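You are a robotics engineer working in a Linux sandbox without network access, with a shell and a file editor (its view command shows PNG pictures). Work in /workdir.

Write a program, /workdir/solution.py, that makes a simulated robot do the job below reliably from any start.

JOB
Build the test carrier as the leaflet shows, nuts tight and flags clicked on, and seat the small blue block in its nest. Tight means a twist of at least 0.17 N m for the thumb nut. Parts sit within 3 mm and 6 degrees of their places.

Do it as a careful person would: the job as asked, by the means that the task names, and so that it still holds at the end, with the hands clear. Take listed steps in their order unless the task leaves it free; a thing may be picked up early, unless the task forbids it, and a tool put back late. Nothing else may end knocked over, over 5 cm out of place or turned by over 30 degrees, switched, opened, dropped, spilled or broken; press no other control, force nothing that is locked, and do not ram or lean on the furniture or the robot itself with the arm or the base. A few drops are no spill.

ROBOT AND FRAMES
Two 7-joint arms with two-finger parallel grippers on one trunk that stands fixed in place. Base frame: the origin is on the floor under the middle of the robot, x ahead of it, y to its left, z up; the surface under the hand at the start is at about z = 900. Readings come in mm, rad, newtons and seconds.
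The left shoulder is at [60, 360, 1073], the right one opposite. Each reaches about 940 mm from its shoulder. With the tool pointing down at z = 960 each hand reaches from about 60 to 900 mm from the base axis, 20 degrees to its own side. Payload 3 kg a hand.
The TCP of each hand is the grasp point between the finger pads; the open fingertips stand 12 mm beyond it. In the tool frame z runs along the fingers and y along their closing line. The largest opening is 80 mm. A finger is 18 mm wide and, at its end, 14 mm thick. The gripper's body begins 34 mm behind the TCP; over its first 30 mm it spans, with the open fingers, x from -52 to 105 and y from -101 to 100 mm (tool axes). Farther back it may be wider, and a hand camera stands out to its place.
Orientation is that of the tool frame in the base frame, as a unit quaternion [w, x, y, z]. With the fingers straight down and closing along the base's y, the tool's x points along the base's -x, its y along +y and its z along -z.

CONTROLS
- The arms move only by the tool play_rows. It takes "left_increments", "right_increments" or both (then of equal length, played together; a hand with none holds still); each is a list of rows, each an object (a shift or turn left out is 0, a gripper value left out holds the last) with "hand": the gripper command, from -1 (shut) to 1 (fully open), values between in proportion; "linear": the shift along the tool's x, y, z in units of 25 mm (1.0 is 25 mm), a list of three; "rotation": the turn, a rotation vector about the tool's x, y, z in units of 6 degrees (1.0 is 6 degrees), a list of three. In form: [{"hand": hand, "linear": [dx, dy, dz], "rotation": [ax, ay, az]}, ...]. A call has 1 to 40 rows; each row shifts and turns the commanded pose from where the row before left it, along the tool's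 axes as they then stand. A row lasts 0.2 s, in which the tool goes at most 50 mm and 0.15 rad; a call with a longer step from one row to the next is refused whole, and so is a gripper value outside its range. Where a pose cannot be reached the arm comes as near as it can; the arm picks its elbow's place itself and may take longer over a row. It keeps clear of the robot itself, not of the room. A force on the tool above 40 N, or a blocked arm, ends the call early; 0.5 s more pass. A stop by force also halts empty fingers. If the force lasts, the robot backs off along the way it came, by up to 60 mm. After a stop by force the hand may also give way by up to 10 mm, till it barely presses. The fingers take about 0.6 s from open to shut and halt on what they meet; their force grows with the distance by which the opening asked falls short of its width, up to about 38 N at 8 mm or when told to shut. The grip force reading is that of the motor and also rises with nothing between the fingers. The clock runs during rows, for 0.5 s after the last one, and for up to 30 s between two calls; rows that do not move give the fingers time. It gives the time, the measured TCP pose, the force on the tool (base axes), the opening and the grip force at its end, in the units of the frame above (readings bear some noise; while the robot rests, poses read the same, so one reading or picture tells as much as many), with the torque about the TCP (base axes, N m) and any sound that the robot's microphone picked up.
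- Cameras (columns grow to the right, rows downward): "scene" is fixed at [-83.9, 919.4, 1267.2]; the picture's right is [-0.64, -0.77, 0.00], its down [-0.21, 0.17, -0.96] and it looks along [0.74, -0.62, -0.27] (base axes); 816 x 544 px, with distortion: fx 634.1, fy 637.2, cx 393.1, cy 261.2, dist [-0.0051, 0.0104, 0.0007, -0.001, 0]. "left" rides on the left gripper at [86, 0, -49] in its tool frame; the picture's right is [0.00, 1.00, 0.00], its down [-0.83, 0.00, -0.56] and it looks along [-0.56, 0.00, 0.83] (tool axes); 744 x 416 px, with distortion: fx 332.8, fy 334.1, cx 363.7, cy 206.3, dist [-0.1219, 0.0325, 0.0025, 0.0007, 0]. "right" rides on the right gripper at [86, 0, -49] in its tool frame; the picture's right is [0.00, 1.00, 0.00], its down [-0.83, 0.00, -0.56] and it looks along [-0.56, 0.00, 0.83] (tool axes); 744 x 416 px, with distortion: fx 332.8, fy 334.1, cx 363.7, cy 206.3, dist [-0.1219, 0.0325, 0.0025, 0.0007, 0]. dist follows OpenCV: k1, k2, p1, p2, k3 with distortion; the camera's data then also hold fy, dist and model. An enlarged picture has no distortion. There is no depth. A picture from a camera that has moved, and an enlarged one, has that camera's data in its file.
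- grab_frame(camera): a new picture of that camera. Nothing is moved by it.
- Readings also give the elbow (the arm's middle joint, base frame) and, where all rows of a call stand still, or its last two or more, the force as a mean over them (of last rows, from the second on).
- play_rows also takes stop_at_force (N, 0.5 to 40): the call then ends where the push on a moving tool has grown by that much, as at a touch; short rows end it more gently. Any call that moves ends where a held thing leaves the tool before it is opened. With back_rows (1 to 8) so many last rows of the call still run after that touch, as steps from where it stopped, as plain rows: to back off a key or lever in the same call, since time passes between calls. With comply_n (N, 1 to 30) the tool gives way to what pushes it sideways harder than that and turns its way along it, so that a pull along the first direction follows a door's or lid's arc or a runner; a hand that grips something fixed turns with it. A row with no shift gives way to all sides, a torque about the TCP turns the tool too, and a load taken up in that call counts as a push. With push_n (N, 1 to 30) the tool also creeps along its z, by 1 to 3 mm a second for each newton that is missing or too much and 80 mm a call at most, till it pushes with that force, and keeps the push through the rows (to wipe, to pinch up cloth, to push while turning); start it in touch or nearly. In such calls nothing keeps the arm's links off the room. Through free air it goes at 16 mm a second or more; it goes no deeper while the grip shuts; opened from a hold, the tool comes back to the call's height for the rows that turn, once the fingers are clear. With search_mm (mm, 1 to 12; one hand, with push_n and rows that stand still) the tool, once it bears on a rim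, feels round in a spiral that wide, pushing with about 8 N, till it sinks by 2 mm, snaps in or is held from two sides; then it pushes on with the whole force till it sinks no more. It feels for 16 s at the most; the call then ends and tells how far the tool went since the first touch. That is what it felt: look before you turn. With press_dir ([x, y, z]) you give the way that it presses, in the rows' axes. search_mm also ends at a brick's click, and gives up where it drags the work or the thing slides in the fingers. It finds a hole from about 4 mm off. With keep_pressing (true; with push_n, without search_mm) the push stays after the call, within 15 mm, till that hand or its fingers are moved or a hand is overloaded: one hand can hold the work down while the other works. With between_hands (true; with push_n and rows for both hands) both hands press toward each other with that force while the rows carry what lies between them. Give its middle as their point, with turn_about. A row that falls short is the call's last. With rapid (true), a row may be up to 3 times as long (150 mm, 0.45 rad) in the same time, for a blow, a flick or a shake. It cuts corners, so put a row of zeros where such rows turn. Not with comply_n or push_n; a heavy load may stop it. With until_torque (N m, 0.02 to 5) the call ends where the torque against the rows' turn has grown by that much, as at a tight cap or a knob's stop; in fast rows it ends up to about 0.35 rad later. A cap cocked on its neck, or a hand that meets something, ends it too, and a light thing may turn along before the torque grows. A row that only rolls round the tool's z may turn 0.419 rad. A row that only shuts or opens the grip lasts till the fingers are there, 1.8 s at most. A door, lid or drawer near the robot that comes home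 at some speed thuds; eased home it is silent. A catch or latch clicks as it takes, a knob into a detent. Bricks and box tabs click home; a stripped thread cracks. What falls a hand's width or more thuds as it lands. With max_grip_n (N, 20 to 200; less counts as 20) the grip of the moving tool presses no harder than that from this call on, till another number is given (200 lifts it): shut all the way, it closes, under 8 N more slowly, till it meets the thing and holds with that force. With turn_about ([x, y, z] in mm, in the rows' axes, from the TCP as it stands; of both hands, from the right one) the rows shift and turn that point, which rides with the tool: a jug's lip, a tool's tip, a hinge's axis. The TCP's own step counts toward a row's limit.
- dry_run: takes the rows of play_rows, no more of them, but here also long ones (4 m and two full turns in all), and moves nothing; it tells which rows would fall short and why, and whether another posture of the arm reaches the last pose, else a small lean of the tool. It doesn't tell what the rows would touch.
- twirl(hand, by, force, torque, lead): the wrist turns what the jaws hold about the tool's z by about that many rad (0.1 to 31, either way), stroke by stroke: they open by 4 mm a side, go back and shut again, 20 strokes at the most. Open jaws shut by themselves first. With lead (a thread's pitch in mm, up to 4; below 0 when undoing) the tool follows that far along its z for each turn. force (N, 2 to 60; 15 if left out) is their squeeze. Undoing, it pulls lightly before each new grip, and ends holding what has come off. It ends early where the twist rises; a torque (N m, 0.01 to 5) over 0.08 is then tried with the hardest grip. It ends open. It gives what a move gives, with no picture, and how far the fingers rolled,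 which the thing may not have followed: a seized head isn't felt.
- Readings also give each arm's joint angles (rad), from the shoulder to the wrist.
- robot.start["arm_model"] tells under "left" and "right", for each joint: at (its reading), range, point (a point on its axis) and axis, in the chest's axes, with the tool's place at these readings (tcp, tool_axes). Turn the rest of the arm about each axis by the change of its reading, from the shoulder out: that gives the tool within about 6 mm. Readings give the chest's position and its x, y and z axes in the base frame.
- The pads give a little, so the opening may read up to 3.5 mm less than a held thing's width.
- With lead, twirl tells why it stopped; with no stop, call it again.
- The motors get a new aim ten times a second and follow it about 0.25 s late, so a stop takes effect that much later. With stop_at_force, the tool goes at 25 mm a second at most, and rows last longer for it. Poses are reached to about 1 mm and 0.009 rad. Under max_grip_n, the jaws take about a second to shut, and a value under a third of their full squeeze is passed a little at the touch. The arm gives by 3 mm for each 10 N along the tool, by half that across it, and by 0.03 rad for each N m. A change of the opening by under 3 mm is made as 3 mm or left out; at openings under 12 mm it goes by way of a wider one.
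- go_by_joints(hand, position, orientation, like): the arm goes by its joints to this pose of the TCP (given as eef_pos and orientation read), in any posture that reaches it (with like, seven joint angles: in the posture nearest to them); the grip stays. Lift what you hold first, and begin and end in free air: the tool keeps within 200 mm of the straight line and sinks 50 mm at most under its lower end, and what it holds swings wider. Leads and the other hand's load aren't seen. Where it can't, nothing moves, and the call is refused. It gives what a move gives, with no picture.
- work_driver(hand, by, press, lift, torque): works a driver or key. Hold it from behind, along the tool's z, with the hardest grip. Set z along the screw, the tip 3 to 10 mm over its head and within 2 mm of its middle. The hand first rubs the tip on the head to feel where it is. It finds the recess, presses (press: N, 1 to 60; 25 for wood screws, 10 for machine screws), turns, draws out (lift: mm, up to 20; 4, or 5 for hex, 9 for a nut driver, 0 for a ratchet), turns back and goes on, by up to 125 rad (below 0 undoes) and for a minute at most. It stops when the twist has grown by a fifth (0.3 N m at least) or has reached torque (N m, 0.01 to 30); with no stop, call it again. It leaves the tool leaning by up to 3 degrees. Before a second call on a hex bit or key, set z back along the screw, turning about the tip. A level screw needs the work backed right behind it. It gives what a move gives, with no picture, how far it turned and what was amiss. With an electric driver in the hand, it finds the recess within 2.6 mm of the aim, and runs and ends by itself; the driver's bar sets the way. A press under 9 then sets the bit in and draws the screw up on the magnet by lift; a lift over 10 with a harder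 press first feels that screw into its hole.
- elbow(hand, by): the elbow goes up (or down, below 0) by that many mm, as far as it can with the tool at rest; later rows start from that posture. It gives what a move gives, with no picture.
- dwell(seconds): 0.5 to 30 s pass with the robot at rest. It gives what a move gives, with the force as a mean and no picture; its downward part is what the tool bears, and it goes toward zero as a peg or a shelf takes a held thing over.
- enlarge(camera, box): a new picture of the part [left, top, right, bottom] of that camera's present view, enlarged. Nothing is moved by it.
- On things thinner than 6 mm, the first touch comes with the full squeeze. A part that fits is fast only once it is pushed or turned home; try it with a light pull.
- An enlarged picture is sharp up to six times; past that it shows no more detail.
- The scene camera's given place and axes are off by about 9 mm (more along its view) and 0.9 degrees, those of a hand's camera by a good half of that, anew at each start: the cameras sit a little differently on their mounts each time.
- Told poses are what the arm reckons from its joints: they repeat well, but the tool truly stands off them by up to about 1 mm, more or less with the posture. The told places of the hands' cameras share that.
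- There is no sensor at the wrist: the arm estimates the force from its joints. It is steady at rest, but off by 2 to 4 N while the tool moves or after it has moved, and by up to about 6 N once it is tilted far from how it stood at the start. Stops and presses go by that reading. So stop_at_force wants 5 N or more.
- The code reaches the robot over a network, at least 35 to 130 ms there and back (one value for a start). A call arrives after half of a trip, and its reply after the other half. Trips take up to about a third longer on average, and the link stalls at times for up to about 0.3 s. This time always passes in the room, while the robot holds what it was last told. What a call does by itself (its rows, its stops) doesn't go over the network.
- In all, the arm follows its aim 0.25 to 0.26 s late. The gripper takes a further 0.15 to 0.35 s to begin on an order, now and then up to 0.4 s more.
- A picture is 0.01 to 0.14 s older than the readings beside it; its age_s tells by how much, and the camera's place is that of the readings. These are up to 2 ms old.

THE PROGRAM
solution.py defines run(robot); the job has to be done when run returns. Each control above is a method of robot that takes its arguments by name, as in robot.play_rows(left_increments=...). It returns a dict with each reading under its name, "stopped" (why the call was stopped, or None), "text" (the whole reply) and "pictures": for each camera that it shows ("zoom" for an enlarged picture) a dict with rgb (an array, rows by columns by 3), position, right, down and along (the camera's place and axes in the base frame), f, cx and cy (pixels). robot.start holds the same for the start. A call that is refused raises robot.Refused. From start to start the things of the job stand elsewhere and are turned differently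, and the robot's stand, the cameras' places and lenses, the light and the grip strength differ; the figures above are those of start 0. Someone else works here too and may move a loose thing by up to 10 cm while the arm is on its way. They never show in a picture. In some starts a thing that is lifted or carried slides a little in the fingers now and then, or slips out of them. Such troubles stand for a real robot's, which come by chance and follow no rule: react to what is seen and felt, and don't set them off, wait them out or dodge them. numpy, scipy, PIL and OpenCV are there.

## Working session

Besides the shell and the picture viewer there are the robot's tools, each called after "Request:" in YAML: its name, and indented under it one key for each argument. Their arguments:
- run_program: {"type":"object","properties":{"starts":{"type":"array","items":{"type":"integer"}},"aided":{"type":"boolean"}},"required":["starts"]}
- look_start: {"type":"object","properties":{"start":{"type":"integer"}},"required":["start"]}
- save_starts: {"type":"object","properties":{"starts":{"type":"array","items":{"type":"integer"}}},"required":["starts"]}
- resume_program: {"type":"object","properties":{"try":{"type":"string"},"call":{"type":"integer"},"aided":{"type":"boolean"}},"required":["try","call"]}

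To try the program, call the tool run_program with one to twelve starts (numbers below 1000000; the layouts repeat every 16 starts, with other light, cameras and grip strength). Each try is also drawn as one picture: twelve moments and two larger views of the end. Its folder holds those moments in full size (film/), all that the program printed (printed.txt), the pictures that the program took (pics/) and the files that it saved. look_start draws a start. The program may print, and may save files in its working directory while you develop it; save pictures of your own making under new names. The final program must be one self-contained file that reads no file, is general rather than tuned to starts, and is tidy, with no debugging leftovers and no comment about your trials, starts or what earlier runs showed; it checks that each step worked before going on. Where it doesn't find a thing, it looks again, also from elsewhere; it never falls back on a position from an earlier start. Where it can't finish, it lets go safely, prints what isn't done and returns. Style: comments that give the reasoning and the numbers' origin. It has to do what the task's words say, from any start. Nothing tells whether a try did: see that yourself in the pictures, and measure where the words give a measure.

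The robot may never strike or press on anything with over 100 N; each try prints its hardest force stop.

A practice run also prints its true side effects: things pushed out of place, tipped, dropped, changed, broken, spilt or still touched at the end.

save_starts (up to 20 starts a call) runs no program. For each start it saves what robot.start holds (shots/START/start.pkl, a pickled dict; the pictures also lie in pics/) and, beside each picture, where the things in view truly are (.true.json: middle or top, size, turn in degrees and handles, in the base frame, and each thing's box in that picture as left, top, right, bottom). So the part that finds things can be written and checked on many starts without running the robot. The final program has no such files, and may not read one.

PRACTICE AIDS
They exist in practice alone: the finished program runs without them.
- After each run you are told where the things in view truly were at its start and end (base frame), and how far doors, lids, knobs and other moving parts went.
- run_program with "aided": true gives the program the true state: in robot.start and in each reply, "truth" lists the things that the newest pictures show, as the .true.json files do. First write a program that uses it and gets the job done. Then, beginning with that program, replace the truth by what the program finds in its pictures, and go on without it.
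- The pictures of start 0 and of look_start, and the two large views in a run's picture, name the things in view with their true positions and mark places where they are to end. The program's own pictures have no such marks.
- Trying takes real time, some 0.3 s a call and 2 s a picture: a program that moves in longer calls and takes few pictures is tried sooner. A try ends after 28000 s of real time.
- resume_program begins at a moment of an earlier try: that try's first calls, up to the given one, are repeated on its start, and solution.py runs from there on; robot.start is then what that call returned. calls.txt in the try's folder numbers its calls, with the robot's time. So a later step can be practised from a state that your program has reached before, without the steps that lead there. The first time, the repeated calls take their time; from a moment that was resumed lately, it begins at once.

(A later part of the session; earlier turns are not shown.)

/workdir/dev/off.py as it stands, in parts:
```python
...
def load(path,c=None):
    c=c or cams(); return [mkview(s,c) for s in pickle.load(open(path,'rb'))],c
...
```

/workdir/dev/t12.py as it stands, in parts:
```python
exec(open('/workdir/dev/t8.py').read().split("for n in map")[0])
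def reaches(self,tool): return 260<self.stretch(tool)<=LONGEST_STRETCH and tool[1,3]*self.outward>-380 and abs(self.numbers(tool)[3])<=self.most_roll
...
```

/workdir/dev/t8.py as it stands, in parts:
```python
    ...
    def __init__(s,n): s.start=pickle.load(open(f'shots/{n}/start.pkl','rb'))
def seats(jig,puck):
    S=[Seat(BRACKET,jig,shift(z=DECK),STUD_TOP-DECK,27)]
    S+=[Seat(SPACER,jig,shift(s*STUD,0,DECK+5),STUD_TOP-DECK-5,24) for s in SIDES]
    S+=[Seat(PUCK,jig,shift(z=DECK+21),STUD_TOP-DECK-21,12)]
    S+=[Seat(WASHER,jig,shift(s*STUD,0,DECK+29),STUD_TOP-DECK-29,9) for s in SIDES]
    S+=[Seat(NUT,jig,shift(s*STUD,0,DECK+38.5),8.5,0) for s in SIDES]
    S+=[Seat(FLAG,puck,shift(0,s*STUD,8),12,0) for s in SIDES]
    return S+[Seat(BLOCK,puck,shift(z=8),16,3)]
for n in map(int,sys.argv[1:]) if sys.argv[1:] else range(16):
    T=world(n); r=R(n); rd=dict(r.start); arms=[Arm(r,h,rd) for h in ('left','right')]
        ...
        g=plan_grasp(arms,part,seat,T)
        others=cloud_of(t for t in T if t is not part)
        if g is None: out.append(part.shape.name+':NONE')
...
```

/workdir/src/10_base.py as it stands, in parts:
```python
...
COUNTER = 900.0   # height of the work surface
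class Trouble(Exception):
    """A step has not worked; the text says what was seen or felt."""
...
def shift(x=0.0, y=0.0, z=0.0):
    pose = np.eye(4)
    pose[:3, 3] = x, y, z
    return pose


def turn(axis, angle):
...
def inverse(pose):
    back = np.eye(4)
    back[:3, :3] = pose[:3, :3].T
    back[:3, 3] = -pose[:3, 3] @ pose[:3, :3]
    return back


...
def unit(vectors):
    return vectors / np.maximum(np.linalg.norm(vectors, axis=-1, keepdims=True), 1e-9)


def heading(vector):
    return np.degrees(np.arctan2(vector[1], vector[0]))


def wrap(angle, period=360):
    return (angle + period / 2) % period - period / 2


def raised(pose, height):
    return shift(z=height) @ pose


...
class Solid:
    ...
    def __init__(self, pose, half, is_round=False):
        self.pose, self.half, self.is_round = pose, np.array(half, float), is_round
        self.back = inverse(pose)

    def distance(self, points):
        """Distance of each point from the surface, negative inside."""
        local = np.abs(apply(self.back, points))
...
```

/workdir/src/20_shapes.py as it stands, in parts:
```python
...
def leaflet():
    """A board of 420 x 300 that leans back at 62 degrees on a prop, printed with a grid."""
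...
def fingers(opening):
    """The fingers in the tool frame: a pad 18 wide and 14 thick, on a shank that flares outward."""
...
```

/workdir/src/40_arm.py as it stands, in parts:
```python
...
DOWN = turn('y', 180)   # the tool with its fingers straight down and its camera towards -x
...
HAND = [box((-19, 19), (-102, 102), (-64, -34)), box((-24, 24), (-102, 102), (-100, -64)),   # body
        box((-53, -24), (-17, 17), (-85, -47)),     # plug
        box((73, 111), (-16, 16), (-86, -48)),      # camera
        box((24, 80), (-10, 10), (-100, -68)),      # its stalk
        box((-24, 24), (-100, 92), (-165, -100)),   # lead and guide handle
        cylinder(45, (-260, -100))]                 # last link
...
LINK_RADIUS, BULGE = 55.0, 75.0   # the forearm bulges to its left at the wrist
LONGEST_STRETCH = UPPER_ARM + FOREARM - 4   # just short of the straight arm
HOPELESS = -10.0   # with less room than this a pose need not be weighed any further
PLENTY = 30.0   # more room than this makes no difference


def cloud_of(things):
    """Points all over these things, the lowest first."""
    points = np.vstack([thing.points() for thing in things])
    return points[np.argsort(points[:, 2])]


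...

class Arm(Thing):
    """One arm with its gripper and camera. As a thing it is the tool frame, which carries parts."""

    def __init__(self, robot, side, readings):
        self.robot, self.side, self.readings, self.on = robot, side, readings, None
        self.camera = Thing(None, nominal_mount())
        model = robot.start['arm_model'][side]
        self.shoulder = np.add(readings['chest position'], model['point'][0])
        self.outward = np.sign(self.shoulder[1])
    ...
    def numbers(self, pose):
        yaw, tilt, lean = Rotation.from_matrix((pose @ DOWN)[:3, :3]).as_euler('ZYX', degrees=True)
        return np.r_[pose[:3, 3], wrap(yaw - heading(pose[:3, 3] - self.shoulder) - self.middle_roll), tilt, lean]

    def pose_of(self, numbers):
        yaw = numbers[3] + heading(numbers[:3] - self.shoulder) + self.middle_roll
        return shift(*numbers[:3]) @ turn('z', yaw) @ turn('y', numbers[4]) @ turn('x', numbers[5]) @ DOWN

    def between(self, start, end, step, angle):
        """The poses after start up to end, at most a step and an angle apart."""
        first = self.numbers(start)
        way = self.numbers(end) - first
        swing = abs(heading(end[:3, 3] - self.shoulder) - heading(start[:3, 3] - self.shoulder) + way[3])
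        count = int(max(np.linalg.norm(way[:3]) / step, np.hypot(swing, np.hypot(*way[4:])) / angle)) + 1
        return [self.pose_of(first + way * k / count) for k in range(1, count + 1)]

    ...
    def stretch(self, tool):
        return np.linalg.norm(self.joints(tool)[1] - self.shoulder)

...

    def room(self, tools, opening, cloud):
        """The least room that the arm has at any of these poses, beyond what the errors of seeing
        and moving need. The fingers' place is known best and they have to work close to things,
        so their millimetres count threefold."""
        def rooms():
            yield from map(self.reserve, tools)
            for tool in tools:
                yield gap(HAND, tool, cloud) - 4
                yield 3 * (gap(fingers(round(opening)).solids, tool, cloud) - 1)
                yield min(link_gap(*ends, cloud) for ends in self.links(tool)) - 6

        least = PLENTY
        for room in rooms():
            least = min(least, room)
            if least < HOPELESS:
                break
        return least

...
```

```bash
cd /workdir; python - <<'E'
s=open('src/40_arm.py').read()
a=s.index('def cloud_of('); b=s.index('class Arm')
s=s[:a]+'''class Cloud:
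    """Points all over some things, to measure room against. For work around one place, low
    points far from it are left out: no part of the arm comes down there."""

    def __init__(self, things, place=None):
        points = np.vstack([thing.points() for thing in things])
        if place is not None:
            points = points[4 * (points[:, 2] - COUNTER) > np.hypot(*(points[:, :2] - place[:2, 3]).T) - 125]
        self.points = points[np.argsort(points[:, 2])].T.astype(np.float32, order='C')

    def above(self, z):
        return self.points[:, np.searchsorted(self.points[2], np.float32(z - PLENTY)):]

    def gap(self, solids, pose):
        """How near the solids of something at this pose come to a point or to the counter."""
        lowest, back = min(solid.lowest(pose) for solid in solids), inverse(pose).astype(np.float32)
        least = min(PLENTY, lowest - COUNTER)
        points = back[:3, :3] @ self.above(lowest) + back[:3, 3:]
        bounds = np.array([solid.bounds for solid in solids], np.float32) + np.float32([[[-PLENTY]], [[PLENTY]]])
        points = points[:, ((points > bounds[:, 0].min(0)) & (points < bounds[:, 1].max(0))).all(0)]
        for solid, (low, high) in zip(solids, bounds):
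            near = points[:, ((points > low) & (points < high)).all(0)]
            if near.size:
                least = min(least, solid.distance(near.T).min())
        return least

    def link_gap(self, start, end):
        """The same for a link of the arm between two points."""
        points = self.above(min(start[2], end[2]) - LINK_RADIUS) - np.float32(start)[:, None]
        link = np.float32(end - start)
        aside = points - link[:, None] * np.clip(link @ points / (link @ link), 0, 1)
        return np.sqrt((aside * aside).sum(0).min(initial=1e6)) - LINK_RADIUS


'''+s[b:]
s=s.replace("PLENTY = 30.0","PLENTY = 22.0")
s=s.replace("yield gap(HAND, tool, cloud) - 4","yield cloud.gap(HAND, tool) - 4").replace("gap(fingers(round(opening)).solids, tool, cloud)","cloud.gap(fingers(round(opening)).solids, tool)").replace("link_gap(*ends, cloud)","cloud.link_gap(*ends)")
s=s.replace("def room(self, tools, opening, cloud):","def room(self, tools, opening, cloud, hopeless=SCANT):").replace("if least < HOPELESS:","if least < hopeless:")
s=s.replace("HOPELESS = -10.0   # with less room than this a pose need not be weighed any further\n","SCANT = -2.0    # the least room that will do: it leaves the hand 2 mm\n")
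s=s.replace('''        yaw, tilt, lean = Rotation.from_matrix((pose @ DOWN)[:3, :3]).as_euler('ZYX', degrees=True)
        return np.r_[pose[:3, 3], wrap(yaw - heading(pose[:3, 3] - self.shoulder) - self.middle_roll), tilt, lean]''','''        axes = pose @ DOWN
        roll = wrap(heading(axes[:, 0]) - heading(pose[:3, 3] - self.shoulder) - self.middle_roll)
        return np.array([*pose[:3, 3], roll, np.degrees(np.arcsin(-axes[2, 0])), heading(axes[2, 2:0:-1])])''')
s=s.replace("so their millimetres count threefold.\"\"\"","so their millimetres count threefold. Once it is less than hopeless, no more is measured.\"\"\"")
open('src/40_arm.py','w').write(s)
s=open('src/10_base.py').read()
s=s.replace('''        self.back = inverse(pose)
''','''        self.back = inverse(pose)
        reach = np.abs(pose[:3, :3]) @ self.half[:, None]
        self.bounds = pose[:3, 3:] - reach, pose[:3, 3:] + reach
''')
open('src/10_base.py','w').write(s)
E
cat > src/50_plan.py <<'E'
# ------------------------------------------------------------------------------------ planning

CARRY = COUNTER + 100      # a carried part's underside: over the bar's cups and the carrier's nuts
OVER_ALL = COUNTER + 340   # a hand this high clears the leaflet and the bottles
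ALL_ROUND = tuple(range(0, 360, 15))
GRASP_PLAY, RELEASE_PLAY = 15, 9   # the fingers open this much wider than the part
AMPLE = 7.0                # room that leaves nothing to wish for
RELAY = 40.0               # the cost of setting a part down to grasp it anew


class Grip(NamedTuple):
    """How a part is held: the pads close on its width at height over its underside, with the
    line that lies depth beyond the TCP, at one of the offsets along the part's x. At a pinch
    they may grip spare mm higher, and askew by skew degrees, which turns the part as they close."""
    width: float
    height: float
    depth: float
    spare: float
    offsets: tuple = (0,)
    skew: float = 8


# Parts are held by their tops, so that the fingertips stay over the nest's rim and the nuts when
# the part is home. The puck is held by its nest, off the middle so that the fingers miss its pins.
GRIPS = {
    BRACKET: Grip(28, 2.5, 8.5, 1.5, (0, 22, -22, 44, -44), 12),
    SPACER: Grip(18, 12, 8, 3),
    PUCK: Grip(54.6, 18.5, 6.5, 3, (17, -17)),
    WASHER: Grip(18, 1.5, 7.5, 1.5),
    NUT: Grip(25, 21.5, 6.5, 3),
    FLAG: Grip(15, 20.5, 6.5, 3),
    BLOCK: Grip(45, 39.5, 5, 4, (0, 13, -13), 28),
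}


class Seat(NamedTuple):
    """Where a part goes: a pose on its base. It meets its stud, pin or nest at mouth mm over that
    pose, and may be let go at any of the heights in slides, to slide the rest of the way."""
    shape: Shape
    base: Thing
    local: np.ndarray
    mouth: float
    slides: tuple = (0,)

    @property
    def pose(self):
        return self.base.pose @ self.local


def effort(arm, tool):
    """What speaks against a pose: a nearly straight arm feels badly, and a long roll takes time."""
    roll = abs(arm.numbers(tool)[3] - arm.numbers(arm.pose)[3])
    return 0.2 * max(0.0, arm.stretch(tool) - 675) + 0.01 * roll


def squeeze(room):
    """What speaks against a pose with so little room."""
    return 2.5 * max(0.0, AMPLE - room) + 10 * max(0.0, -room)


def cheapest(options, *further_costs):
    """Of options (cost, choice), the choice whose cost plus further costs is least, with that sum.
    The further costs are dear to work out, so choices that cannot win are passed over."""
    best, least = None, np.inf
    for total, choice in sorted(options, key=lambda option: option[0]):
        for further_cost in further_costs:
            if total < least:
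                total += further_cost(choice)
        if total < least:
            best, least = choice, total
    return best, least


def plan_placing(arm, held, seat, cloud):
    """For a part that sits in the hand at pose held: by how much to turn it about its seat's axis
    and how far over the seat to let go (None if there is no way), and what that costs."""
    width, rise = GRIPS[seat.shape].width, CARRY - seat.pose[2, 3]
    tools = {yaw: seat.pose @ turn('z', yaw) @ inverse(held) for yaw in range(0, 360, seat.shape.period or 15)}

    def tightness(choice):
        way = [raised(tools[choice[0]], z) for z in (choice[1], (choice[1] + rise) / 2, rise)]
        room = arm.room(way, width + RELEASE_PLAY, cloud)
        if room > SCANT:
            room = min(room, arm.room(way[:1], width - 1, cloud))
        return squeeze(room) if room > SCANT else np.inf

    costs = {yaw: effort(arm, raised(tool, rise)) for yaw, tool in tools.items()}
    return cheapest([(costs[yaw] + 0.4 * (slide - seat.slides[0]), (yaw, slide))
                     for yaw in tools for slide in seat.slides], tightness)


class Grasp:
    """A way to take a part. Its bends say how it departs from the plain grasp from straight above:
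    offset along the part, skew, tilt about the closing line, lean across it, a shallower hold,
    a wider opening, and a step aside on the way up, as from under the leaflet."""
    COSTS = np.array([0.25, 0.8, 0.35, 1.2, 1.5, 0.3, 0.3])   # for each mm or degree of a bend
    STRIDES = np.array([8, 6, 8, 5, 2, 4, 25])                # telling changes of the bends

    def __init__(self, arm, part, yaw, bends):
        grip = GRIPS[part.shape]
        most = np.array([max(grip.offsets), grip.skew, 60, 14, grip.spare, 80 - GRASP_PLAY - grip.width, 60])
        least = np.array([*-most[:4], 0, -8, -most[6]])
        self.arm, self.part, self.yaw, self.bends = arm, part, yaw, np.clip(bends, least, most)
        offset, skew, tilt, lean, shallow, wider, self.aside = self.bends
        self.opening = grip.width + GRASP_PLAY + wider
        tool = (part.pose @ turn('z', yaw) @ shift(offset, 0, grip.height + shallow) @ turn('z', skew)
                @ turn('y', tilt) @ turn('x', lean) @ DOWN @ shift(z=-grip.depth))
        # A thin part that lies on the counter itself is taken with the very tips.
        tips = min(pad.lowest(tool) for pad in fingers(round(self.opening)).solids)
        self.tool = raised(tool, max(0.0, COUNTER + 1.2 - tips))
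        # The way up: first straight, till the fingertips are clear of the part's place.
        step, rise = self.aside * unit(self.tool[:2, 1]), CARRY - part.pose[2, 3]
        stops = [(0, 0), (0, 16), (0.5, 26), (1, 36)] if self.aside else [(0, 0)]
        self.lifts = [shift(*(share * step), z) for share, z in stops + [(1, 55), (1, rise)]]
        self.way = [lift @ self.tool for lift in self.lifts]
        is_round = np.array([0, not part.shape.period, 0, 0, 0, 0, 0])   # then skew is only yaw
        self.price = np.abs(self.bends) @ (self.COSTS * (1 - is_round)) + effort(arm, self.way[-1])
        self.room, self.cost = -np.inf, np.inf

    def weigh(self, everything, others, hopeless=-15.0):
        """Works out the room and the cost among all things, and all others than the part."""
        self.room = self.arm.room(self.way, self.opening, everything, hopeless)
        if self.room >= hopeless:
            self.room = min(self.room, self.arm.room(self.way[:1], GRIPS[self.part.shape].width, others, hopeless))
            for lift in self.lifts[2:4] if self.aside else ():
                self.room = min(self.room, others.gap(self.part.shape.solids, lift @ self.part.pose) - 3)
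        self.cost = self.price + squeeze(self.room)
        return self

    def improved(self, clouds, tries, chance):
        """The best grasp that so many small changes at random lead to."""
        best = self
        for _ in range(tries):
            change = chance.normal(size=7) * self.STRIDES * (chance.random(7) < 0.4) * chance.uniform(0.1, 1)
            bends = np.where(chance.random(7) < 0.1, 0, best.bends + change)   # some bends prove needless
            other, hopeless = Grasp(self.arm, self.part, self.yaw, bends), min(best.room, AMPLE) - 4
            if other.price < best.cost and other.weigh(*clouds, hopeless).cost < best.cost and other.room >= hopeless:
                best = other
        return best


def clouds_for(part, things):
    return Cloud(things, part.pose), Cloud([thing for thing in things if thing is not part], part.pose)


def plan_grasp(arms, part, seat, things, failed=(), thorough=True):
    """The best grasp of a part, if it may be one that takes the part straight to its seat.
    Grasps like those that have failed are shunned. None if there is no room for any."""
    clouds, onward_costs = clouds_for(part, things), {}
    at_seat = seat and Cloud([thing for thing in things if thing is not part], seat.pose)

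    def onward(grasp):
        kind = grasp.arm, grasp.yaw * bool(part.shape.period), *grasp.bends[:5].round()
        if seat and grasp.room > SCANT and kind not in onward_costs:
            held = inverse(grasp.tool) @ part.pose
            onward_costs[kind] = min(plan_placing(grasp.arm, held, seat, at_seat)[1], RELAY)
        return onward_costs.get(kind, 0.0) if grasp.room > SCANT else np.inf

    def handicap(grasp):   # changing arms takes time
        alike = [other.arm is grasp.arm and np.abs(other.tool - grasp.tool)[:3, :3].max() < 0.4 for other in failed]
        return 4 * (grasp.arm is not arms[0]) + 20 * sum(alike)

    def seeds(lean, wider):
        return [Grasp(arm, part, yaw, (offset, 0, tilt, lean, 0, wider, 0)) for arm in arms
                for yaw in range(0, 360, part.shape.period or 15) for offset in GRIPS[part.shape].offsets
                for tilt in (0, 12, -12, 24, -24, 36, -36, 50)]

    pool = seeds(0, 0)
    best, _ = cheapest([(grasp.price + handicap(grasp), grasp) for grasp in pool],
                       lambda grasp: squeeze(grasp.weigh(*clouds).room), onward)
    if thorough and not (best and best.room > AMPLE - 2):
        # Where it is tight, many grasps are bent a little, and the more promising ones further.
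        if not best:
            pool += [grasp.weigh(*clouds) for lean in (-10, 10) for grasp in seeds(lean, -7)]
        chance = np.random.default_rng(0)
        for count, tries in ((24, 20), (10, 40), (5, 80), (3, 150)):
            pool = sorted(pool, key=lambda grasp: grasp.cost + handicap(grasp))[:count]
            pool = [grasp.improved(clouds, tries, chance) for grasp in pool]
        best, _ = cheapest([(grasp.cost + handicap(grasp), grasp) for grasp in pool + [best] if grasp], onward)
    return best


def plan_route(arm, goal, things):
    """Poses that lead to the goal clear of everything: straight if that will do, else higher up
    or by a place nearer the robot, where the hand does its turning."""
    cloud = Cloud([thing for thing in things if thing.on is not arm])
    loads = [thing for thing in things if thing.on is arm]
    start, opening = arm.pose, arm.opening if loads else 80

    def room(tool):
        gaps = [cloud.gap(load.shape.solids, tool @ load.local) for load in loads]
        return min([arm.room([tool], opening, cloud, -np.inf)] + gaps)

    first, last = arm.numbers(start), arm.numbers(goal)
    routes = [[goal]]
    for z in (max(first[2], last[2]), CARRY + 90, OVER_ALL):
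        routes.append([raised(start, z - first[2]), raised(goal, z - last[2]), goal])
        for x, y in itertools.product((600, 480, 360), (-150, 0, 150, 300)):
            turning = [arm.pose_of(np.r_[x, y * arm.outward, z, ends[3:]]) for ends in (first, last)]
            routes += [turning + [goal], turning + [raised(goal, z - last[2]), goal],
                       [raised(start, z - first[2])] + turning + [goal]]
    routes.sort(key=lambda route: sum(np.linalg.norm((b - a)[:3, 3]) for a, b in zip([start] + route, route)))
    # Near its ends a route cannot have much more room than they have.
    ends = [(end[:3, 3], room(end) - 2) for end in (start, goal)]
    for wanted in (12, 4):
        for route in routes:
            poses = (pose for a, b in zip([start] + route, route) for pose in arm.between(a, b, 15, 8))
            if all(room(pose) >= min(wanted, *(least + 0.05 * np.linalg.norm(pose[:3, 3] - place)
                                               for place, least in ends)) for pose in poses):
                return route
    raise Trouble(f'the {arm.side} hand has no clear way to {goal[:3, 3].round()}')


def plan_look(arm, point, height, things, avoid=()):
    """A tool pose at this height from which the camera looks at the point, as steeply as may be
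    and not from the side of any of the poses to avoid; None if there is none."""
    options = []
    for yaw, tilt in itertools.product(ALL_ROUND, (20, 10, 0, -10, -20)):
        tool = shift(z=height) @ turn('z', yaw) @ turn('y', tilt) @ DOWN
        eye = tool @ arm.camera.local
        spot = eye[:3, 3] + eye[:3, 2] * (point[2] - eye[2, 3]) / eye[2, 2]
        tool = shift(*(point - spot)) @ tool
        if all(tool[:3, 1] @ other[:3, 1] < 0.5 for other in avoid):
            options.append((0.2 * (20 - tilt) + effort(arm, tool), tool))
    cloud = Cloud(things)
    return cheapest(options, lambda tool: 0.0 if arm.room([tool], 80, cloud) > 12 else np.inf)[0]
E
python - <<'E'
s=open('/workdir/dev/t8.py').read()
a=s.index('def seats'); b=s.index('for n in map')
s=s[:a]+'''def seats(jig,puck):
    S=[Seat(BRACKET,jig,shift(z=DECK),STUD_TOP-DECK,(5,9,13,18,24))]
    S+=[Seat(SPACER,jig,shift(s*STUD,0,DECK+5),STUD_TOP-DECK-5,(1,5,10,16,22)) for s in SIDES]
    S+=[Seat(PUCK,jig,shift(z=DECK+21),STUD_TOP-DECK-21,(0,5,10))]
    S+=[Seat(WASHER,jig,shift(s*STUD,0,DECK+29),STUD_TOP-DECK-29,(7,11)) for s in SIDES]
    S+=[Seat(NUT,jig,shift(s*STUD,0,DECK+38.5),8.5) for s in SIDES]
    S+=[Seat(FLAG,puck,shift(0,s*STUD,8),12) for s in SIDES]
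    return S+[Seat(BLOCK,puck,shift(z=8),16,(0,3))]
'''+s[b:]
s=s.replace("others=cloud_of(t for t in T if t is not part)","others=Cloud([t for t in T if t is not part],seat.pose)").replace("pl[1]>6","pl[1]>7")
open('/workdir/dev/t8.py','w').write(s)
E
export OMP_NUM_THREADS=1 OPENBLAS_NUM_THREADS=1; (timeout 560 python dev/t8.py 0 1 2 3 4 5 6 7 > /tmp/a.txt 2>&1 &  timeout 560 python dev/t8.py 8 9 10 11 12 13 14 15 > /tmp/b.txt 2>&1; wait); cat /tmp/a.txt /tmp/b.txt
```

```text
0 4s bra L o-22 t-12 d18 | spa L | spa L | puc L | was L R6 | was L | nut L | nut L t-12 | fla L | fla L | blo L o13 sk-2 t60 ln12 R7 c14
1 20s bra L o44 t24 d9 | spa L | spa R t-24 | puc R | was L t-15 R5 d11 | was L t26 ln2 R6 d11 | nut R | nut R | fla R | fla L | blo R o11 t32 ln-14 sh4 R2
2 11s bra R o-44 sk2 t-23 R7 d13 | spa R | spa L t24 | puc L | was L R6 | was L t-24 R3 d11 | nut R | nut L | fla L | fla R | blo R
3 22s bra L o44 t24 d9 | spa R t-12 | spa L | puc L | was L t-12 R1 d11 | was L R-2 | nut L t-12 | nut L | fla L t9 R7 | fla L | blo R
4 10s bra L o-44 sk6 t-17 sh2 w-7 R4 d13 | spa L | spa L | puc L ln2 side-14 | was L R6 | was L | nut L | nut L t-24 | fla L | fla L | blo L
5 16s bra R o17 ln14 side-28 R6 d13 | spa L | spa R t-12 | puc L | was L t24 R4 d11 | was L | nut R | nut L | fla L | fla R | blo R
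6 14s bra L o44 sk2 t35 ln-12 w-7 R4 d18 | spa L t15 ln3 R5 | spa L | puc L | was L t24 R6 d11 | was L | nut R | nut R | fla L | fla R | blo R t-24
7 16s bra L t10 ln10 w-7 side-28 R3 d13 | spa L | spa L | puc L | was L t-8 ln-3 R4 c13 | was L R6 | nut R | nut L | fla L | fla L | blo L
8 14s bra L t-2 ln2 d9 | spa L | spa L | puc L | was L | was L t-12 R6 d11 | nut L t-12 | nut L t9 ln-5 w-6 R7 | fla L | fla R | blo L
9 10s bra R o-22 t24 R5 d24 | spa R | spa L | puc L | was L | was L t-12 R1 d11 | nut R | nut L | fla L | fla L | blo R
10 24s bra L o22 t50 R7 d24 | spa L t-16 R7 | spa L t14 ln10 sh1 w-3 side-12 R2 | puc L | was L | was L t-5 ln4 R6 d11 | nut L t-12 | nut L | fla R | fla L | blo L o4 t3 ln-5
11 14s bra L o-31 sk-4 t10 R6 d13 | spa L | spa L | puc L | was L t24 R6 d11 | was L | nut R | nut L | fla L R5 | fla L | blo L
12 19s bra L o40 side-9 d13 | spa L t-12 | spa L | puc R sk-6 R0 | was L R6 | was L R-2 | nut R | nut R t-12 | fla L | fla L | blo L
13 2s bra R o-44 t-24 d9 | spa L | spa L | puc L | was L t12 R5 d11 | was L | nut R | nut L | fla R t-12 | fla L | blo L o13 t-24 R6
14 9s bra R o-44 d13 | spa L | spa L | puc L t-12 R7 | was L t38 ln2 sh1 R5 d11 | was L R6 | nut L | nut L | fla L | fla L | blo L
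15 16s bra L o44 t12 d13 | spa R t16 ln-8 sh1 side17 R6 | spa L | puc R | was L t24 ln2 sh1 R6 d11 | was L | nut L | nut L | fla R t12 | fla R | blo R t-12
```

```bash
cd /workdir; cat dev/e6.py dev/e7.py | head -80; for d in 006 007 008; do echo == $d; cut -c1-420 runs/${d}_start0/printed.txt | head -30; done
```

```text
def run(robot):
    x=X(robot); h='left'
    J=np.array([684.07,220.22]); u=np.array([np.cos(np.radians(-76)),np.sin(np.radians(-76))]); v=np.array([-u[1],u[0]])
    A,B=J+40*u,J-40*u
    key="left joints allow a turn about the tool's z of"
    def rep(t,r):
        R=x.pose(h)[1]
        print(t,r['clock'],r['left_eef_pos'],'yaw %.1f'%np.degrees(np.arctan2(-R[1,0],-R[0,0])),r['left_ft_force'],r['left_wrist_torque'],r['left_width'],r['left_joint angles'][-1],(r['stopped'] or '')[:50],x.extra(r)[1:4],round(x.dt,1))
    def roll(a,step=0.41,lead=0):
        n=int(np.ceil(abs(a)/step)); return [{'rotation':[0,0,np.degrees(a/n)/6],'linear':[0,0,lead*a/n/2/np.pi/25]} for i in range(n)]
    r=x.play(h,roll(2.4,lead=1)); rep('turn',r)
    for k in range(6):
        r=x.play(h,[{'hand':33/40-1}]+roll(-5.3)+[{'hand':-1}]+roll(5.3,lead=1)); rep('stroke',r)
    x.tell('nut','jig')
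    r=x.play(h,[{'hand':33/40-1}]+roll(-5.3)); rep('back',r)
    t=time.time()
    r=x.up(robot.twirl(hand=h,by=8,force=15,torque=0.22,lead=1.0)); rep('twirl',r); print(time.time()-t)
    x.tell('nut','jig')
    r=x.play(h,roll(-0.8)); rep('back',r)
    free=[]
    for k in range(10):
        r=x.play(h,roll(0.03)); free.append(r['left_wrist_torque'][2])
    print('free',free,np.mean(free))
    r=x.play(h,[{'hand':-1},{},{}]); rep('shut',r)
    for k in range(12):
        r=x.play(h,roll(0.025)); rep('step',r)
        if k%2==1: x.tell('nut','jig')
    x.grip(h,36); r=x.play(h,[{},{}]); rep('open',r)
    x.mv(h,[*B,1040],x.pose(h)[1]); x.mv(h,[*B,1040],down(-30)); x.tell('nut','jig')
    x.pick(h,[649,-32,927],down(0),32)
    x.mv(h,[*J,1060],down(14))
    x.tell('nut','jig','puck')
    t=[t for t in x.last['truth'] if 'jig' in t['name']][0]
    a=np.radians(t['yaw']); P=np.array(t['centre'][:2])-40*np.array([-np.sin(a),np.cos(a)])
    R=down(t['yaw']+90)
    x.mv(h,[*P,995],R,20); x.snap(h,[364-150,416-168,364+150,416],'over')
    for f in (6,12,20):
        r=x.mv(h,[*P,968],R,3,settle=0,stop_at_force=f); print(r['text'][-400:]); x.tell('flag')
    x.snap(h,[364-150,416-168,364+150,416],'in')
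    for k in range(4):
        r=x.play(h,[{'linear':[0,0,-0.7/25]},{},{}]); rep('pull',r)
    x.tell('flag')
    x.save()
def run(robot):
    x=X(robot)
    cmd={h:x.pose(h) for h in ('left','right')}
    def both(T,hand=None):
        rows={}
        n=max(len(x.rows(h,*T[h],step=45,frm=cmd[h])) for h in T)
        for h in T:
            p0,R0=cmd[h]; p,R=np.array(T[h][0],float),T[h][1]
            w=Rot.from_matrix(R0.T@R).as_rotvec()
            rows[h+'_increments']=[{'linear':list((R0@Rot.from_rotvec(w*i/n).as_matrix()).T@(p-p0)/n/25),'rotation':list(np.degrees(w)/n/6)} for i in range(n)]+[{},{}]
            cmd[h]=(p,R)
        r=x.up(robot.play_rows(**rows))
        print(r['clock'],r['stopped'],[np.round(x.pose(h)[0]-cmd[h][0],1) for h in T])
    both({h:([*cmd[h][0][:2],max(1240,cmd[h][0][2])],cmd[h][1]) for h in cmd})
    for px,pz,tilt,yl,yr in ((470,1240,12,290,-130),(470,1240,12,110,-300),(620,1220,5,110,-300),(620,1220,5,260,-130)):
        both({'left':([px,yl,pz],down(0,tilt)),'right':([px,yr,pz],down(0,tilt))})
        for h in cmd: x.snap(h,tag='survey')
    for h in cmd: x.snap(h,[110,270,634,416],'fingers')
    for s in x.shots: s['read'].pop('truth',None)
    x.save()
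== 006
155.5 [674.2, 259.2, 990.0] [-0.003, 0.501, 0.866, -0.005] [-0.3, -1.1, -0.1] [0.36, -0.18, 0.13] 37.8 -0.855 None ['stops so far: 2, the hardest at 40 N', 'fingers rolled: 6.004', 'strokes: 4'] ['stopped', 'text', 'clock', 'chest position', 'chest axes', 'stops so far', 'fingers rolled', 'strokes', 'truth', 'pictures']
real 67.71528816223145
  truth [('belt jig', [684.0, 220.0, 935.0], -76.0, 0), ('thumb nut', [674.0, 259.0, 975.0], -92.0, 0), ('thumb nut', [654.0, -153.0, 913.0], 57.0, 0)]
222.8 [673.9, 258.9, 987.5] [0.003, 0.913, -0.409, -0.002] [-1.6, 0.6, 0.4] [0.12, -0.35, 0.1] 37.4 -3.653 None ['stops so far: 2, the hardest at 40 N', 'fingers rolled: 18.675', 'strokes: 7'] ['stopped', 'text', 'clock', 'chest position', 'chest axes', 'stops so far', 'fingers rolled', 'strokes', 'truth', 'pictures']
real 163.65337228775024
  truth [('belt jig', [684.0, 220.0, 935.0], -76.0, 0), ('thumb nut', [674.0, 259.0, 972.0], -84.0, 0), ('thumb nut', [654.0, -153.0, 913.0], 57.0, 0)]
294.5 [673.7, 259.1, 985.9] [-0.004, 0.326, 0.946, -0.002] [-1.2, 1.1, 1.0] [0.16, -0.21, 0.17] 36.7 -0.466 the twist at the wrist rose to the torque asked for ['stops so far: 2, the hardest at 40 N', 'fingers rolled: 13.09', 'strokes: 7', 'stopped: the twist at the wrist rose to the torque asked for'] ['stopped', 'text', 'clock', 'chest position', 'chest axes', 'stops so far', 'fingers rolled', 'strokes', 'truth', '
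real 171.68120956420898
  truth [('belt jig', [683.0, 220.0, 935.0], -75.0, 0), ('thumb nut', [673.0, 259.0, 970.0], -106.0, 0), ('thumb nut', [654.0, -153.0, 913.0], 57.0, 0)]
== 007
press 127.4 [674.4, 258.7, 990.5] yaw -76.4 [-2.0, -1.0, 3.4] [0.29, -0.4, 0.4] 23.8 37.3 -1.126 [2.618, -3.316]  [] 4.2
turn 129.2 [674.2, 259.0, 990.0] yaw 145.0 [-1.5, -0.6, 4.4] [0.17, -0.23, 0.32] 23.8 37.9 -3.466 [0.175, -5.76]  [] 8.1
back 134.0 [674.1, 259.0, 988.8] yaw 71.6 [-0.1, 0.5, -0.1] [0.22, -0.02, 0.18] 23.8 37.7 1.381 [5.236, -0.698]  [] 8.1
turn 137.2 [673.9, 259.0, 988.2] yaw 145.4 [-2.0, 0.5, 3.2] [0.22, -0.06, 0.2] 23.8 37.9 -3.454 [0.175, -5.76]  [] 14.9
back 142.2 [674.2, 259.4, 987.7] yaw 72.0 [-2.9, 1.6, 0.0] [0.13, -0.2, 0.15] 23.8 37.9 1.386 [5.236, -0.698]  [] 7.2
turn 145.3 [673.8, 259.0, 987.0] yaw 145.0 [-5.2, 0.4, 2.9] [0.3, -0.41, 0.24] 23.8 37.6 -3.456 [0.175, -5.76]  [] 18.8
back 150.5 [674.3, 259.2, 986.3] yaw 71.8 [-1.8, 1.0, 1.0] [0.25, -0.19, 0.03] 23.8 38.0 1.388 [5.236, -0.698]  [] 11.7
turn 156.2 [673.8, 258.9, 985.6] yaw 165.3 [1.1, 2.0, 1.5] [0.28, 0.09, 0.24] 23.8 38.1 -3.114 [0.524, -5.411] stopped in row 13 (left hand): the torque grew by the amount asked; th ['stopped in row 13 (left hand): the torque grew by the amount asked; the commanded pose is now the measured one'] 25.3
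  truth [('belt jig', [684.0, 220.0, 935.0], -76.0, 0), ('thumb nut', [674.0, 259.0, 973.0], -8.0, 0), ('thumb nut', [654.0, -153.0, 913.0], 57.0, 0)]
17.418
back 161.0 [674.0, 259.0, 985.5] yaw 34.7 [-0.4, -0.2, 0.3] [0.13, -0.37, 0.08] 23.8 37.4 0.759 [4.538, -1.396]  [] 7.8
slow 162.0 [674.1, 259.0, 985.5] yaw 29.9 [-0.7, 0.3, -0.2] [0.32, -0.1, 0.21] 23.8 38.6 0.679 [4.887, -1.396] stopped in row 2 (left hand): the torque grew by the amount asked; the ['stopped in row 2 (left hand): the torque grew by the amount asked; the commanded pose is now the measured one'] 4.1
  truth [('belt jig', [684.0, 220.0, 935.0], -76.0, 0), ('thumb nut', [674.0, 259.0, 973.0], -13.0, 0), ('thumb nut', [654.0, -153.0, 913.0], 57.0, 0)]
back 165.7 [674.2, 259.3, 985.6] yaw 98.6 [-0.6, -0.4, 0.0] [0.29, -0.18, 0.12] 33.8 0.1 1.78 [5.585, -0.349]  [] 4.8
shut 167.2 [673.9, 259.2, 985.6] yaw 98.6 [-1.4, -0.5, 0.6] [0.28, -0.12, 0.04] 23.4 37.9 1.78 [5.585, -0.349]  [] 4.3
step 168.4 [673.9, 259.2, 985.6] yaw 97.1 [-0.1, -0.1, -0.1] [0.15, -0.18, 0.04] 23.4 37.9 1.756 [5.585, -0.349]  [] 3.9
step 169.6 [673.9, 259.2, 985.5] yaw 95.2 [0.0, 0.6, -1.2] [0.04, -0.05, 0.12] 23.4 37.7 1.724 [5.585, -0.349]  [] 3.9
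  truth [('belt jig', [684.0, 220.0, 935.0], -76.0, 0), ('thumb nut', [674.0, 259.0, 973.0], -16.0, 0), ('thumb nut', [654.0, -153.0, 913.0], 57.0, 0)]
step 170.8 [673.9, 259.2, 985.5] yaw 93.7 [-0.5, -0.2, -1.2] [0.26, -0.16, 0.27] 23.4 37.9 1.7 [5.585, -0.349]  [] 4.3
step 172.0 [673.9, 259.2, 985.5] yaw 91.8 [-0.7, -0.7, -1.1] [0.21, -0.38, 0.13] 23.4 38.0 1.669 [5.585, -0.873]  [] 5.4
step 173.1 [673.9, 259.2, 985.5] yaw 90.0 [-0.8, 0.5, -0.7] [0.17, -0.19, 0.0] 23.4 38.6 1.637 [5.411, -0.524]  [] 4.9
step 174.3 [673.9, 259.2, 985.5] yaw 88.5 [-0.5, 1.0, -0.3] [0.19, -0.26, 0.2] 23.4 37.9 1.613 [5.411, -0.524]  [] 3.9
  truth [('belt jig', [684.0, 220.0, 935.0], -76.0, 0), ('thumb nut', [674.0, 259.0, 973.0], -22.0, 0), ('thumb nut', [654.0, -153.0, 913.0], 57.0, 0)]
step 175.5 [673.9, 259.2, 985.5] yaw 86.7 [-0.7, 0.8, -0.6] [0.11, -0.08, 0.23] 23.4 38.1 1.583 [5.411, -0.524]  [] 4.2
step 176.7 [673.9, 259.2, 985.5] yaw 84.9 [-0.7, 1.0, -0.8] [0.16, -0.14, 0.17] 23.4 38.1 1.552 [5.411, -0.524]  [] 5.7
step 177.9 [673.9, 259.1, 985.5] yaw 83.4 [-1.4, 0.0, 0.3] [0.26, -0.23, 0.19] 23.4 37.7 1.527 [5.411, -0.524]  [] 4.2
step 179.0 [674.0, 259.1, 985.5] yaw 81.5 [-1.6, 0.4, -0.4] [0.14, -0.21, 0.17] 23.4 38.2 1.496 [5.236, -1.047]  [] 5.1
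  truth [('belt jig', [684.0, 220.0, 935.0], -76.0, 0), ('thumb nut', [674.0, 259.0, 973.0], -29.0, 0), ('thumb nut', [654.0, -153.0, 913.0], 57.0, 0)]
step 180.3 [674.0, 259.1, 985.5] yaw 79.9 [-1.0, 0.5, -0.1] [0.17, -0.24, 0.11] 23.4 37.8 1.47 [5.236, -0.698]  [] 4.0
step 181.4 [674.0, 259.1, 985.5] yaw 78.1 [-1.9, 0.1, 1.2] [0.2, -0.36, 0.08] 23.4 38.1 1.438 [5.236, -0.698]  [] 4.7
== 008
turn 128.1 [674.2, 258.9, 990.1] yaw 146.8 [-1.0, 0.0, 1.0] [0.09, -0.28, 0.33] 23.8 -3.437  [] 7.7
stroke 135.2 [673.9, 259.1, 989.1] yaw 146.0 [-1.7, 0.5, 2.7] [0.3, -0.14, 0.12] 24.1 -3.444  [] 18.9
stroke 142.8 [674.7, 258.5, 988.1] yaw 145.9 [-2.2, 1.7, 2.1] [0.22, -0.43, 0.18] 23.8 -3.442  [] 25.0
stroke 150.6 [673.7, 259.3, 986.8] yaw 146.2 [-3.8, 0.6, 4.2] [0.28, -0.16, 0.12] 23.8 -3.433  [] 23.9
stroke 158.4 [674.0, 258.9, 985.7] yaw 146.3 [-0.8, -0.8, 4.0] [0.39, -0.17, 0.18] 24.1 -3.431  [] 25.5
stroke 166.2 [674.1, 258.8, 984.3] yaw 146.3 [-0.2, 1.3, 3.0] [0.16, -0.08, 0.19] 23.4 -3.424  [] 26.8
stroke 173.5 [674.1, 259.1, 982.2] yaw 146.0 [-2.3, 1.2, 0.5] [-0.02, -0.32, 0.15] 24.5 -3.43  [] 21.9
  truth [('belt jig', [684.0, 220.0, 935.0], -76.0, 0), ('thumb nut', [674.0, 259.0, 970.0], 93.0, 0), ('thumb nut', [654.0, -153.0, 913.0], 57.0, 0)]
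back 177.4 [674.5, 259.8, 982.1] yaw 90.3 [-1.4, -0.3, 1.1] [0.29, -0.2, 0.18] 33.1 1.7  [] 6.0
twirl 202.6 [674.3, 259.1, 981.1] yaw -47.1 [-1.7, 0.6, -0.5] [0.13, -0.22, 0.22] 37.4 -0.621 the twist at the wrist rose to the torque asked fo ['fingers rolled: 3.281', 'strokes: 4', 'stopped: the twist at the wrist rose to the torque asked for'] 6.0
72.50414514541626
  truth [('belt jig', [684.0, 220.0, 935.0], -76.0, 0), ('thumb nut', [674.0, 259.0, 970.0], -106.0, 0), ('thumb nut', [654.0, -153.0, 913.0], 57.0, 0)]
back 203.6 [674.3, 259.6, 981.2] yaw -1.1 [-0.1, 0.0, 0.9] [0.23, -0.14, 0.07] 37.4 0.154  [] 1.4
free [0.09, -0.07, 0.22, 0.06, 0.27, 0.26, 0.13, 0.18, 0.11, 0.15] 0.14
shut 212.8 [673.5, 259.3, 981.4] yaw -18.4 [-0.9, -0.6, 0.1] [0.34, -0.2, 0.09] 24.5 -0.138  [] 4.7
step 213.6 [673.5, 259.3, 981.4] yaw -19.5 [0.1, -0.2, -0.5] [0.25, -0.16, 0.45] 24.5 -0.155  [] 2.7
step 214.4 [673.5, 259.3, 981.4] yaw -21.2 [0.1, 0.1, 0.3] [0.19, -0.16, 0.35] 24.5 -0.183  [] 4.2
  truth [('belt jig', [684.0, 220.0, 935.0], -76.0, 0), ('thumb nut', [674.0, 259.0, 970.0], -106.0, 0), ('thumb nut', [654.0, -153.0, 913.0], 57.0, 0)]
step 215.2 [673.5, 259.3, 981.4] yaw -22.3 [0.4, 1.0, -0.4] [0.21, 0.0, 0.21] 24.1 -0.202  [] 3.0
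step 216.0 [673.6, 259.4, 981.4] yaw -24.1 [-0.8, 0.3, 0.0] [0.08, -0.1, 0.34] 24.1 -0.232  [] 2.8
  truth [('belt jig', [684.0, 220.0, 935.0], -76.0, 0), ('thumb nut', [674.0, 259.0, 970.0], -106.0, 0), ('thumb nut', [654.0, -153.0, 913.0], 57.0, 0)]
step 216.8 [673.6, 259.4, 981.4] yaw -25.4 [0.1, 1.0, 0.5] [0.03, 0.0, 0.15] 24.1 -0.255  [] 4.1
step 217.6 [673.6, 259.4, 981.4] yaw -26.8 [-0.8, 1.2, -0.3] [0.1, -0.26, 0.17] 23.8 -0.279  [] 3.4
  truth [('belt jig', [684.0, 220.0, 935.0], -76.0, 0), ('thumb nut', [674.0, 259.0, 970.0], -106.0, 0), ('thumb nut', [654.0, -153.0, 913.0], 57.0, 0)]
step 218.4 [673.6, 259.4, 981.4] yaw -28.2 [-0.3, 1.3, 0.1] [0.05, -0.18, 0.21] 23.8 -0.304  [] 3.2
step 219.2 [673.6, 259.4, 981.4] yaw -29.8 [-0.6, 1.4, 1.5] [0.17, -0.2, 0.07] 23.8 -0.33  [] 3.7
  truth [('belt jig', [684.0, 220.0, 935.0], -76.0, 0), ('thumb nut', [674.0, 259.0, 970.0], -106.0, 0), ('thumb nut', [654.0, -153.0, 913.0], 57.0, 0)]
step 220.0 [673.6, 259.4, 981.4] yaw -31.3 [-0.1, 0.7, 1.2] [0.16, -0.17, -0.07] 23.4 -0.354  [] 3.4
step 220.8 [673.6, 259.4, 981.4] yaw -32.7 [0.1, 1.0, 0.4] [0.12, -0.14, 0.15] 23.4 -0.377  [] 2.8
  truth [('belt jig', [684.0, 220.0, 935.0], -76.0, 0), ('thumb nut', [674.0, 259.0, 970.0], -106.0, 0), ('thumb nut', [654.0, -153.0, 913.0], 57.0, 0)]
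```

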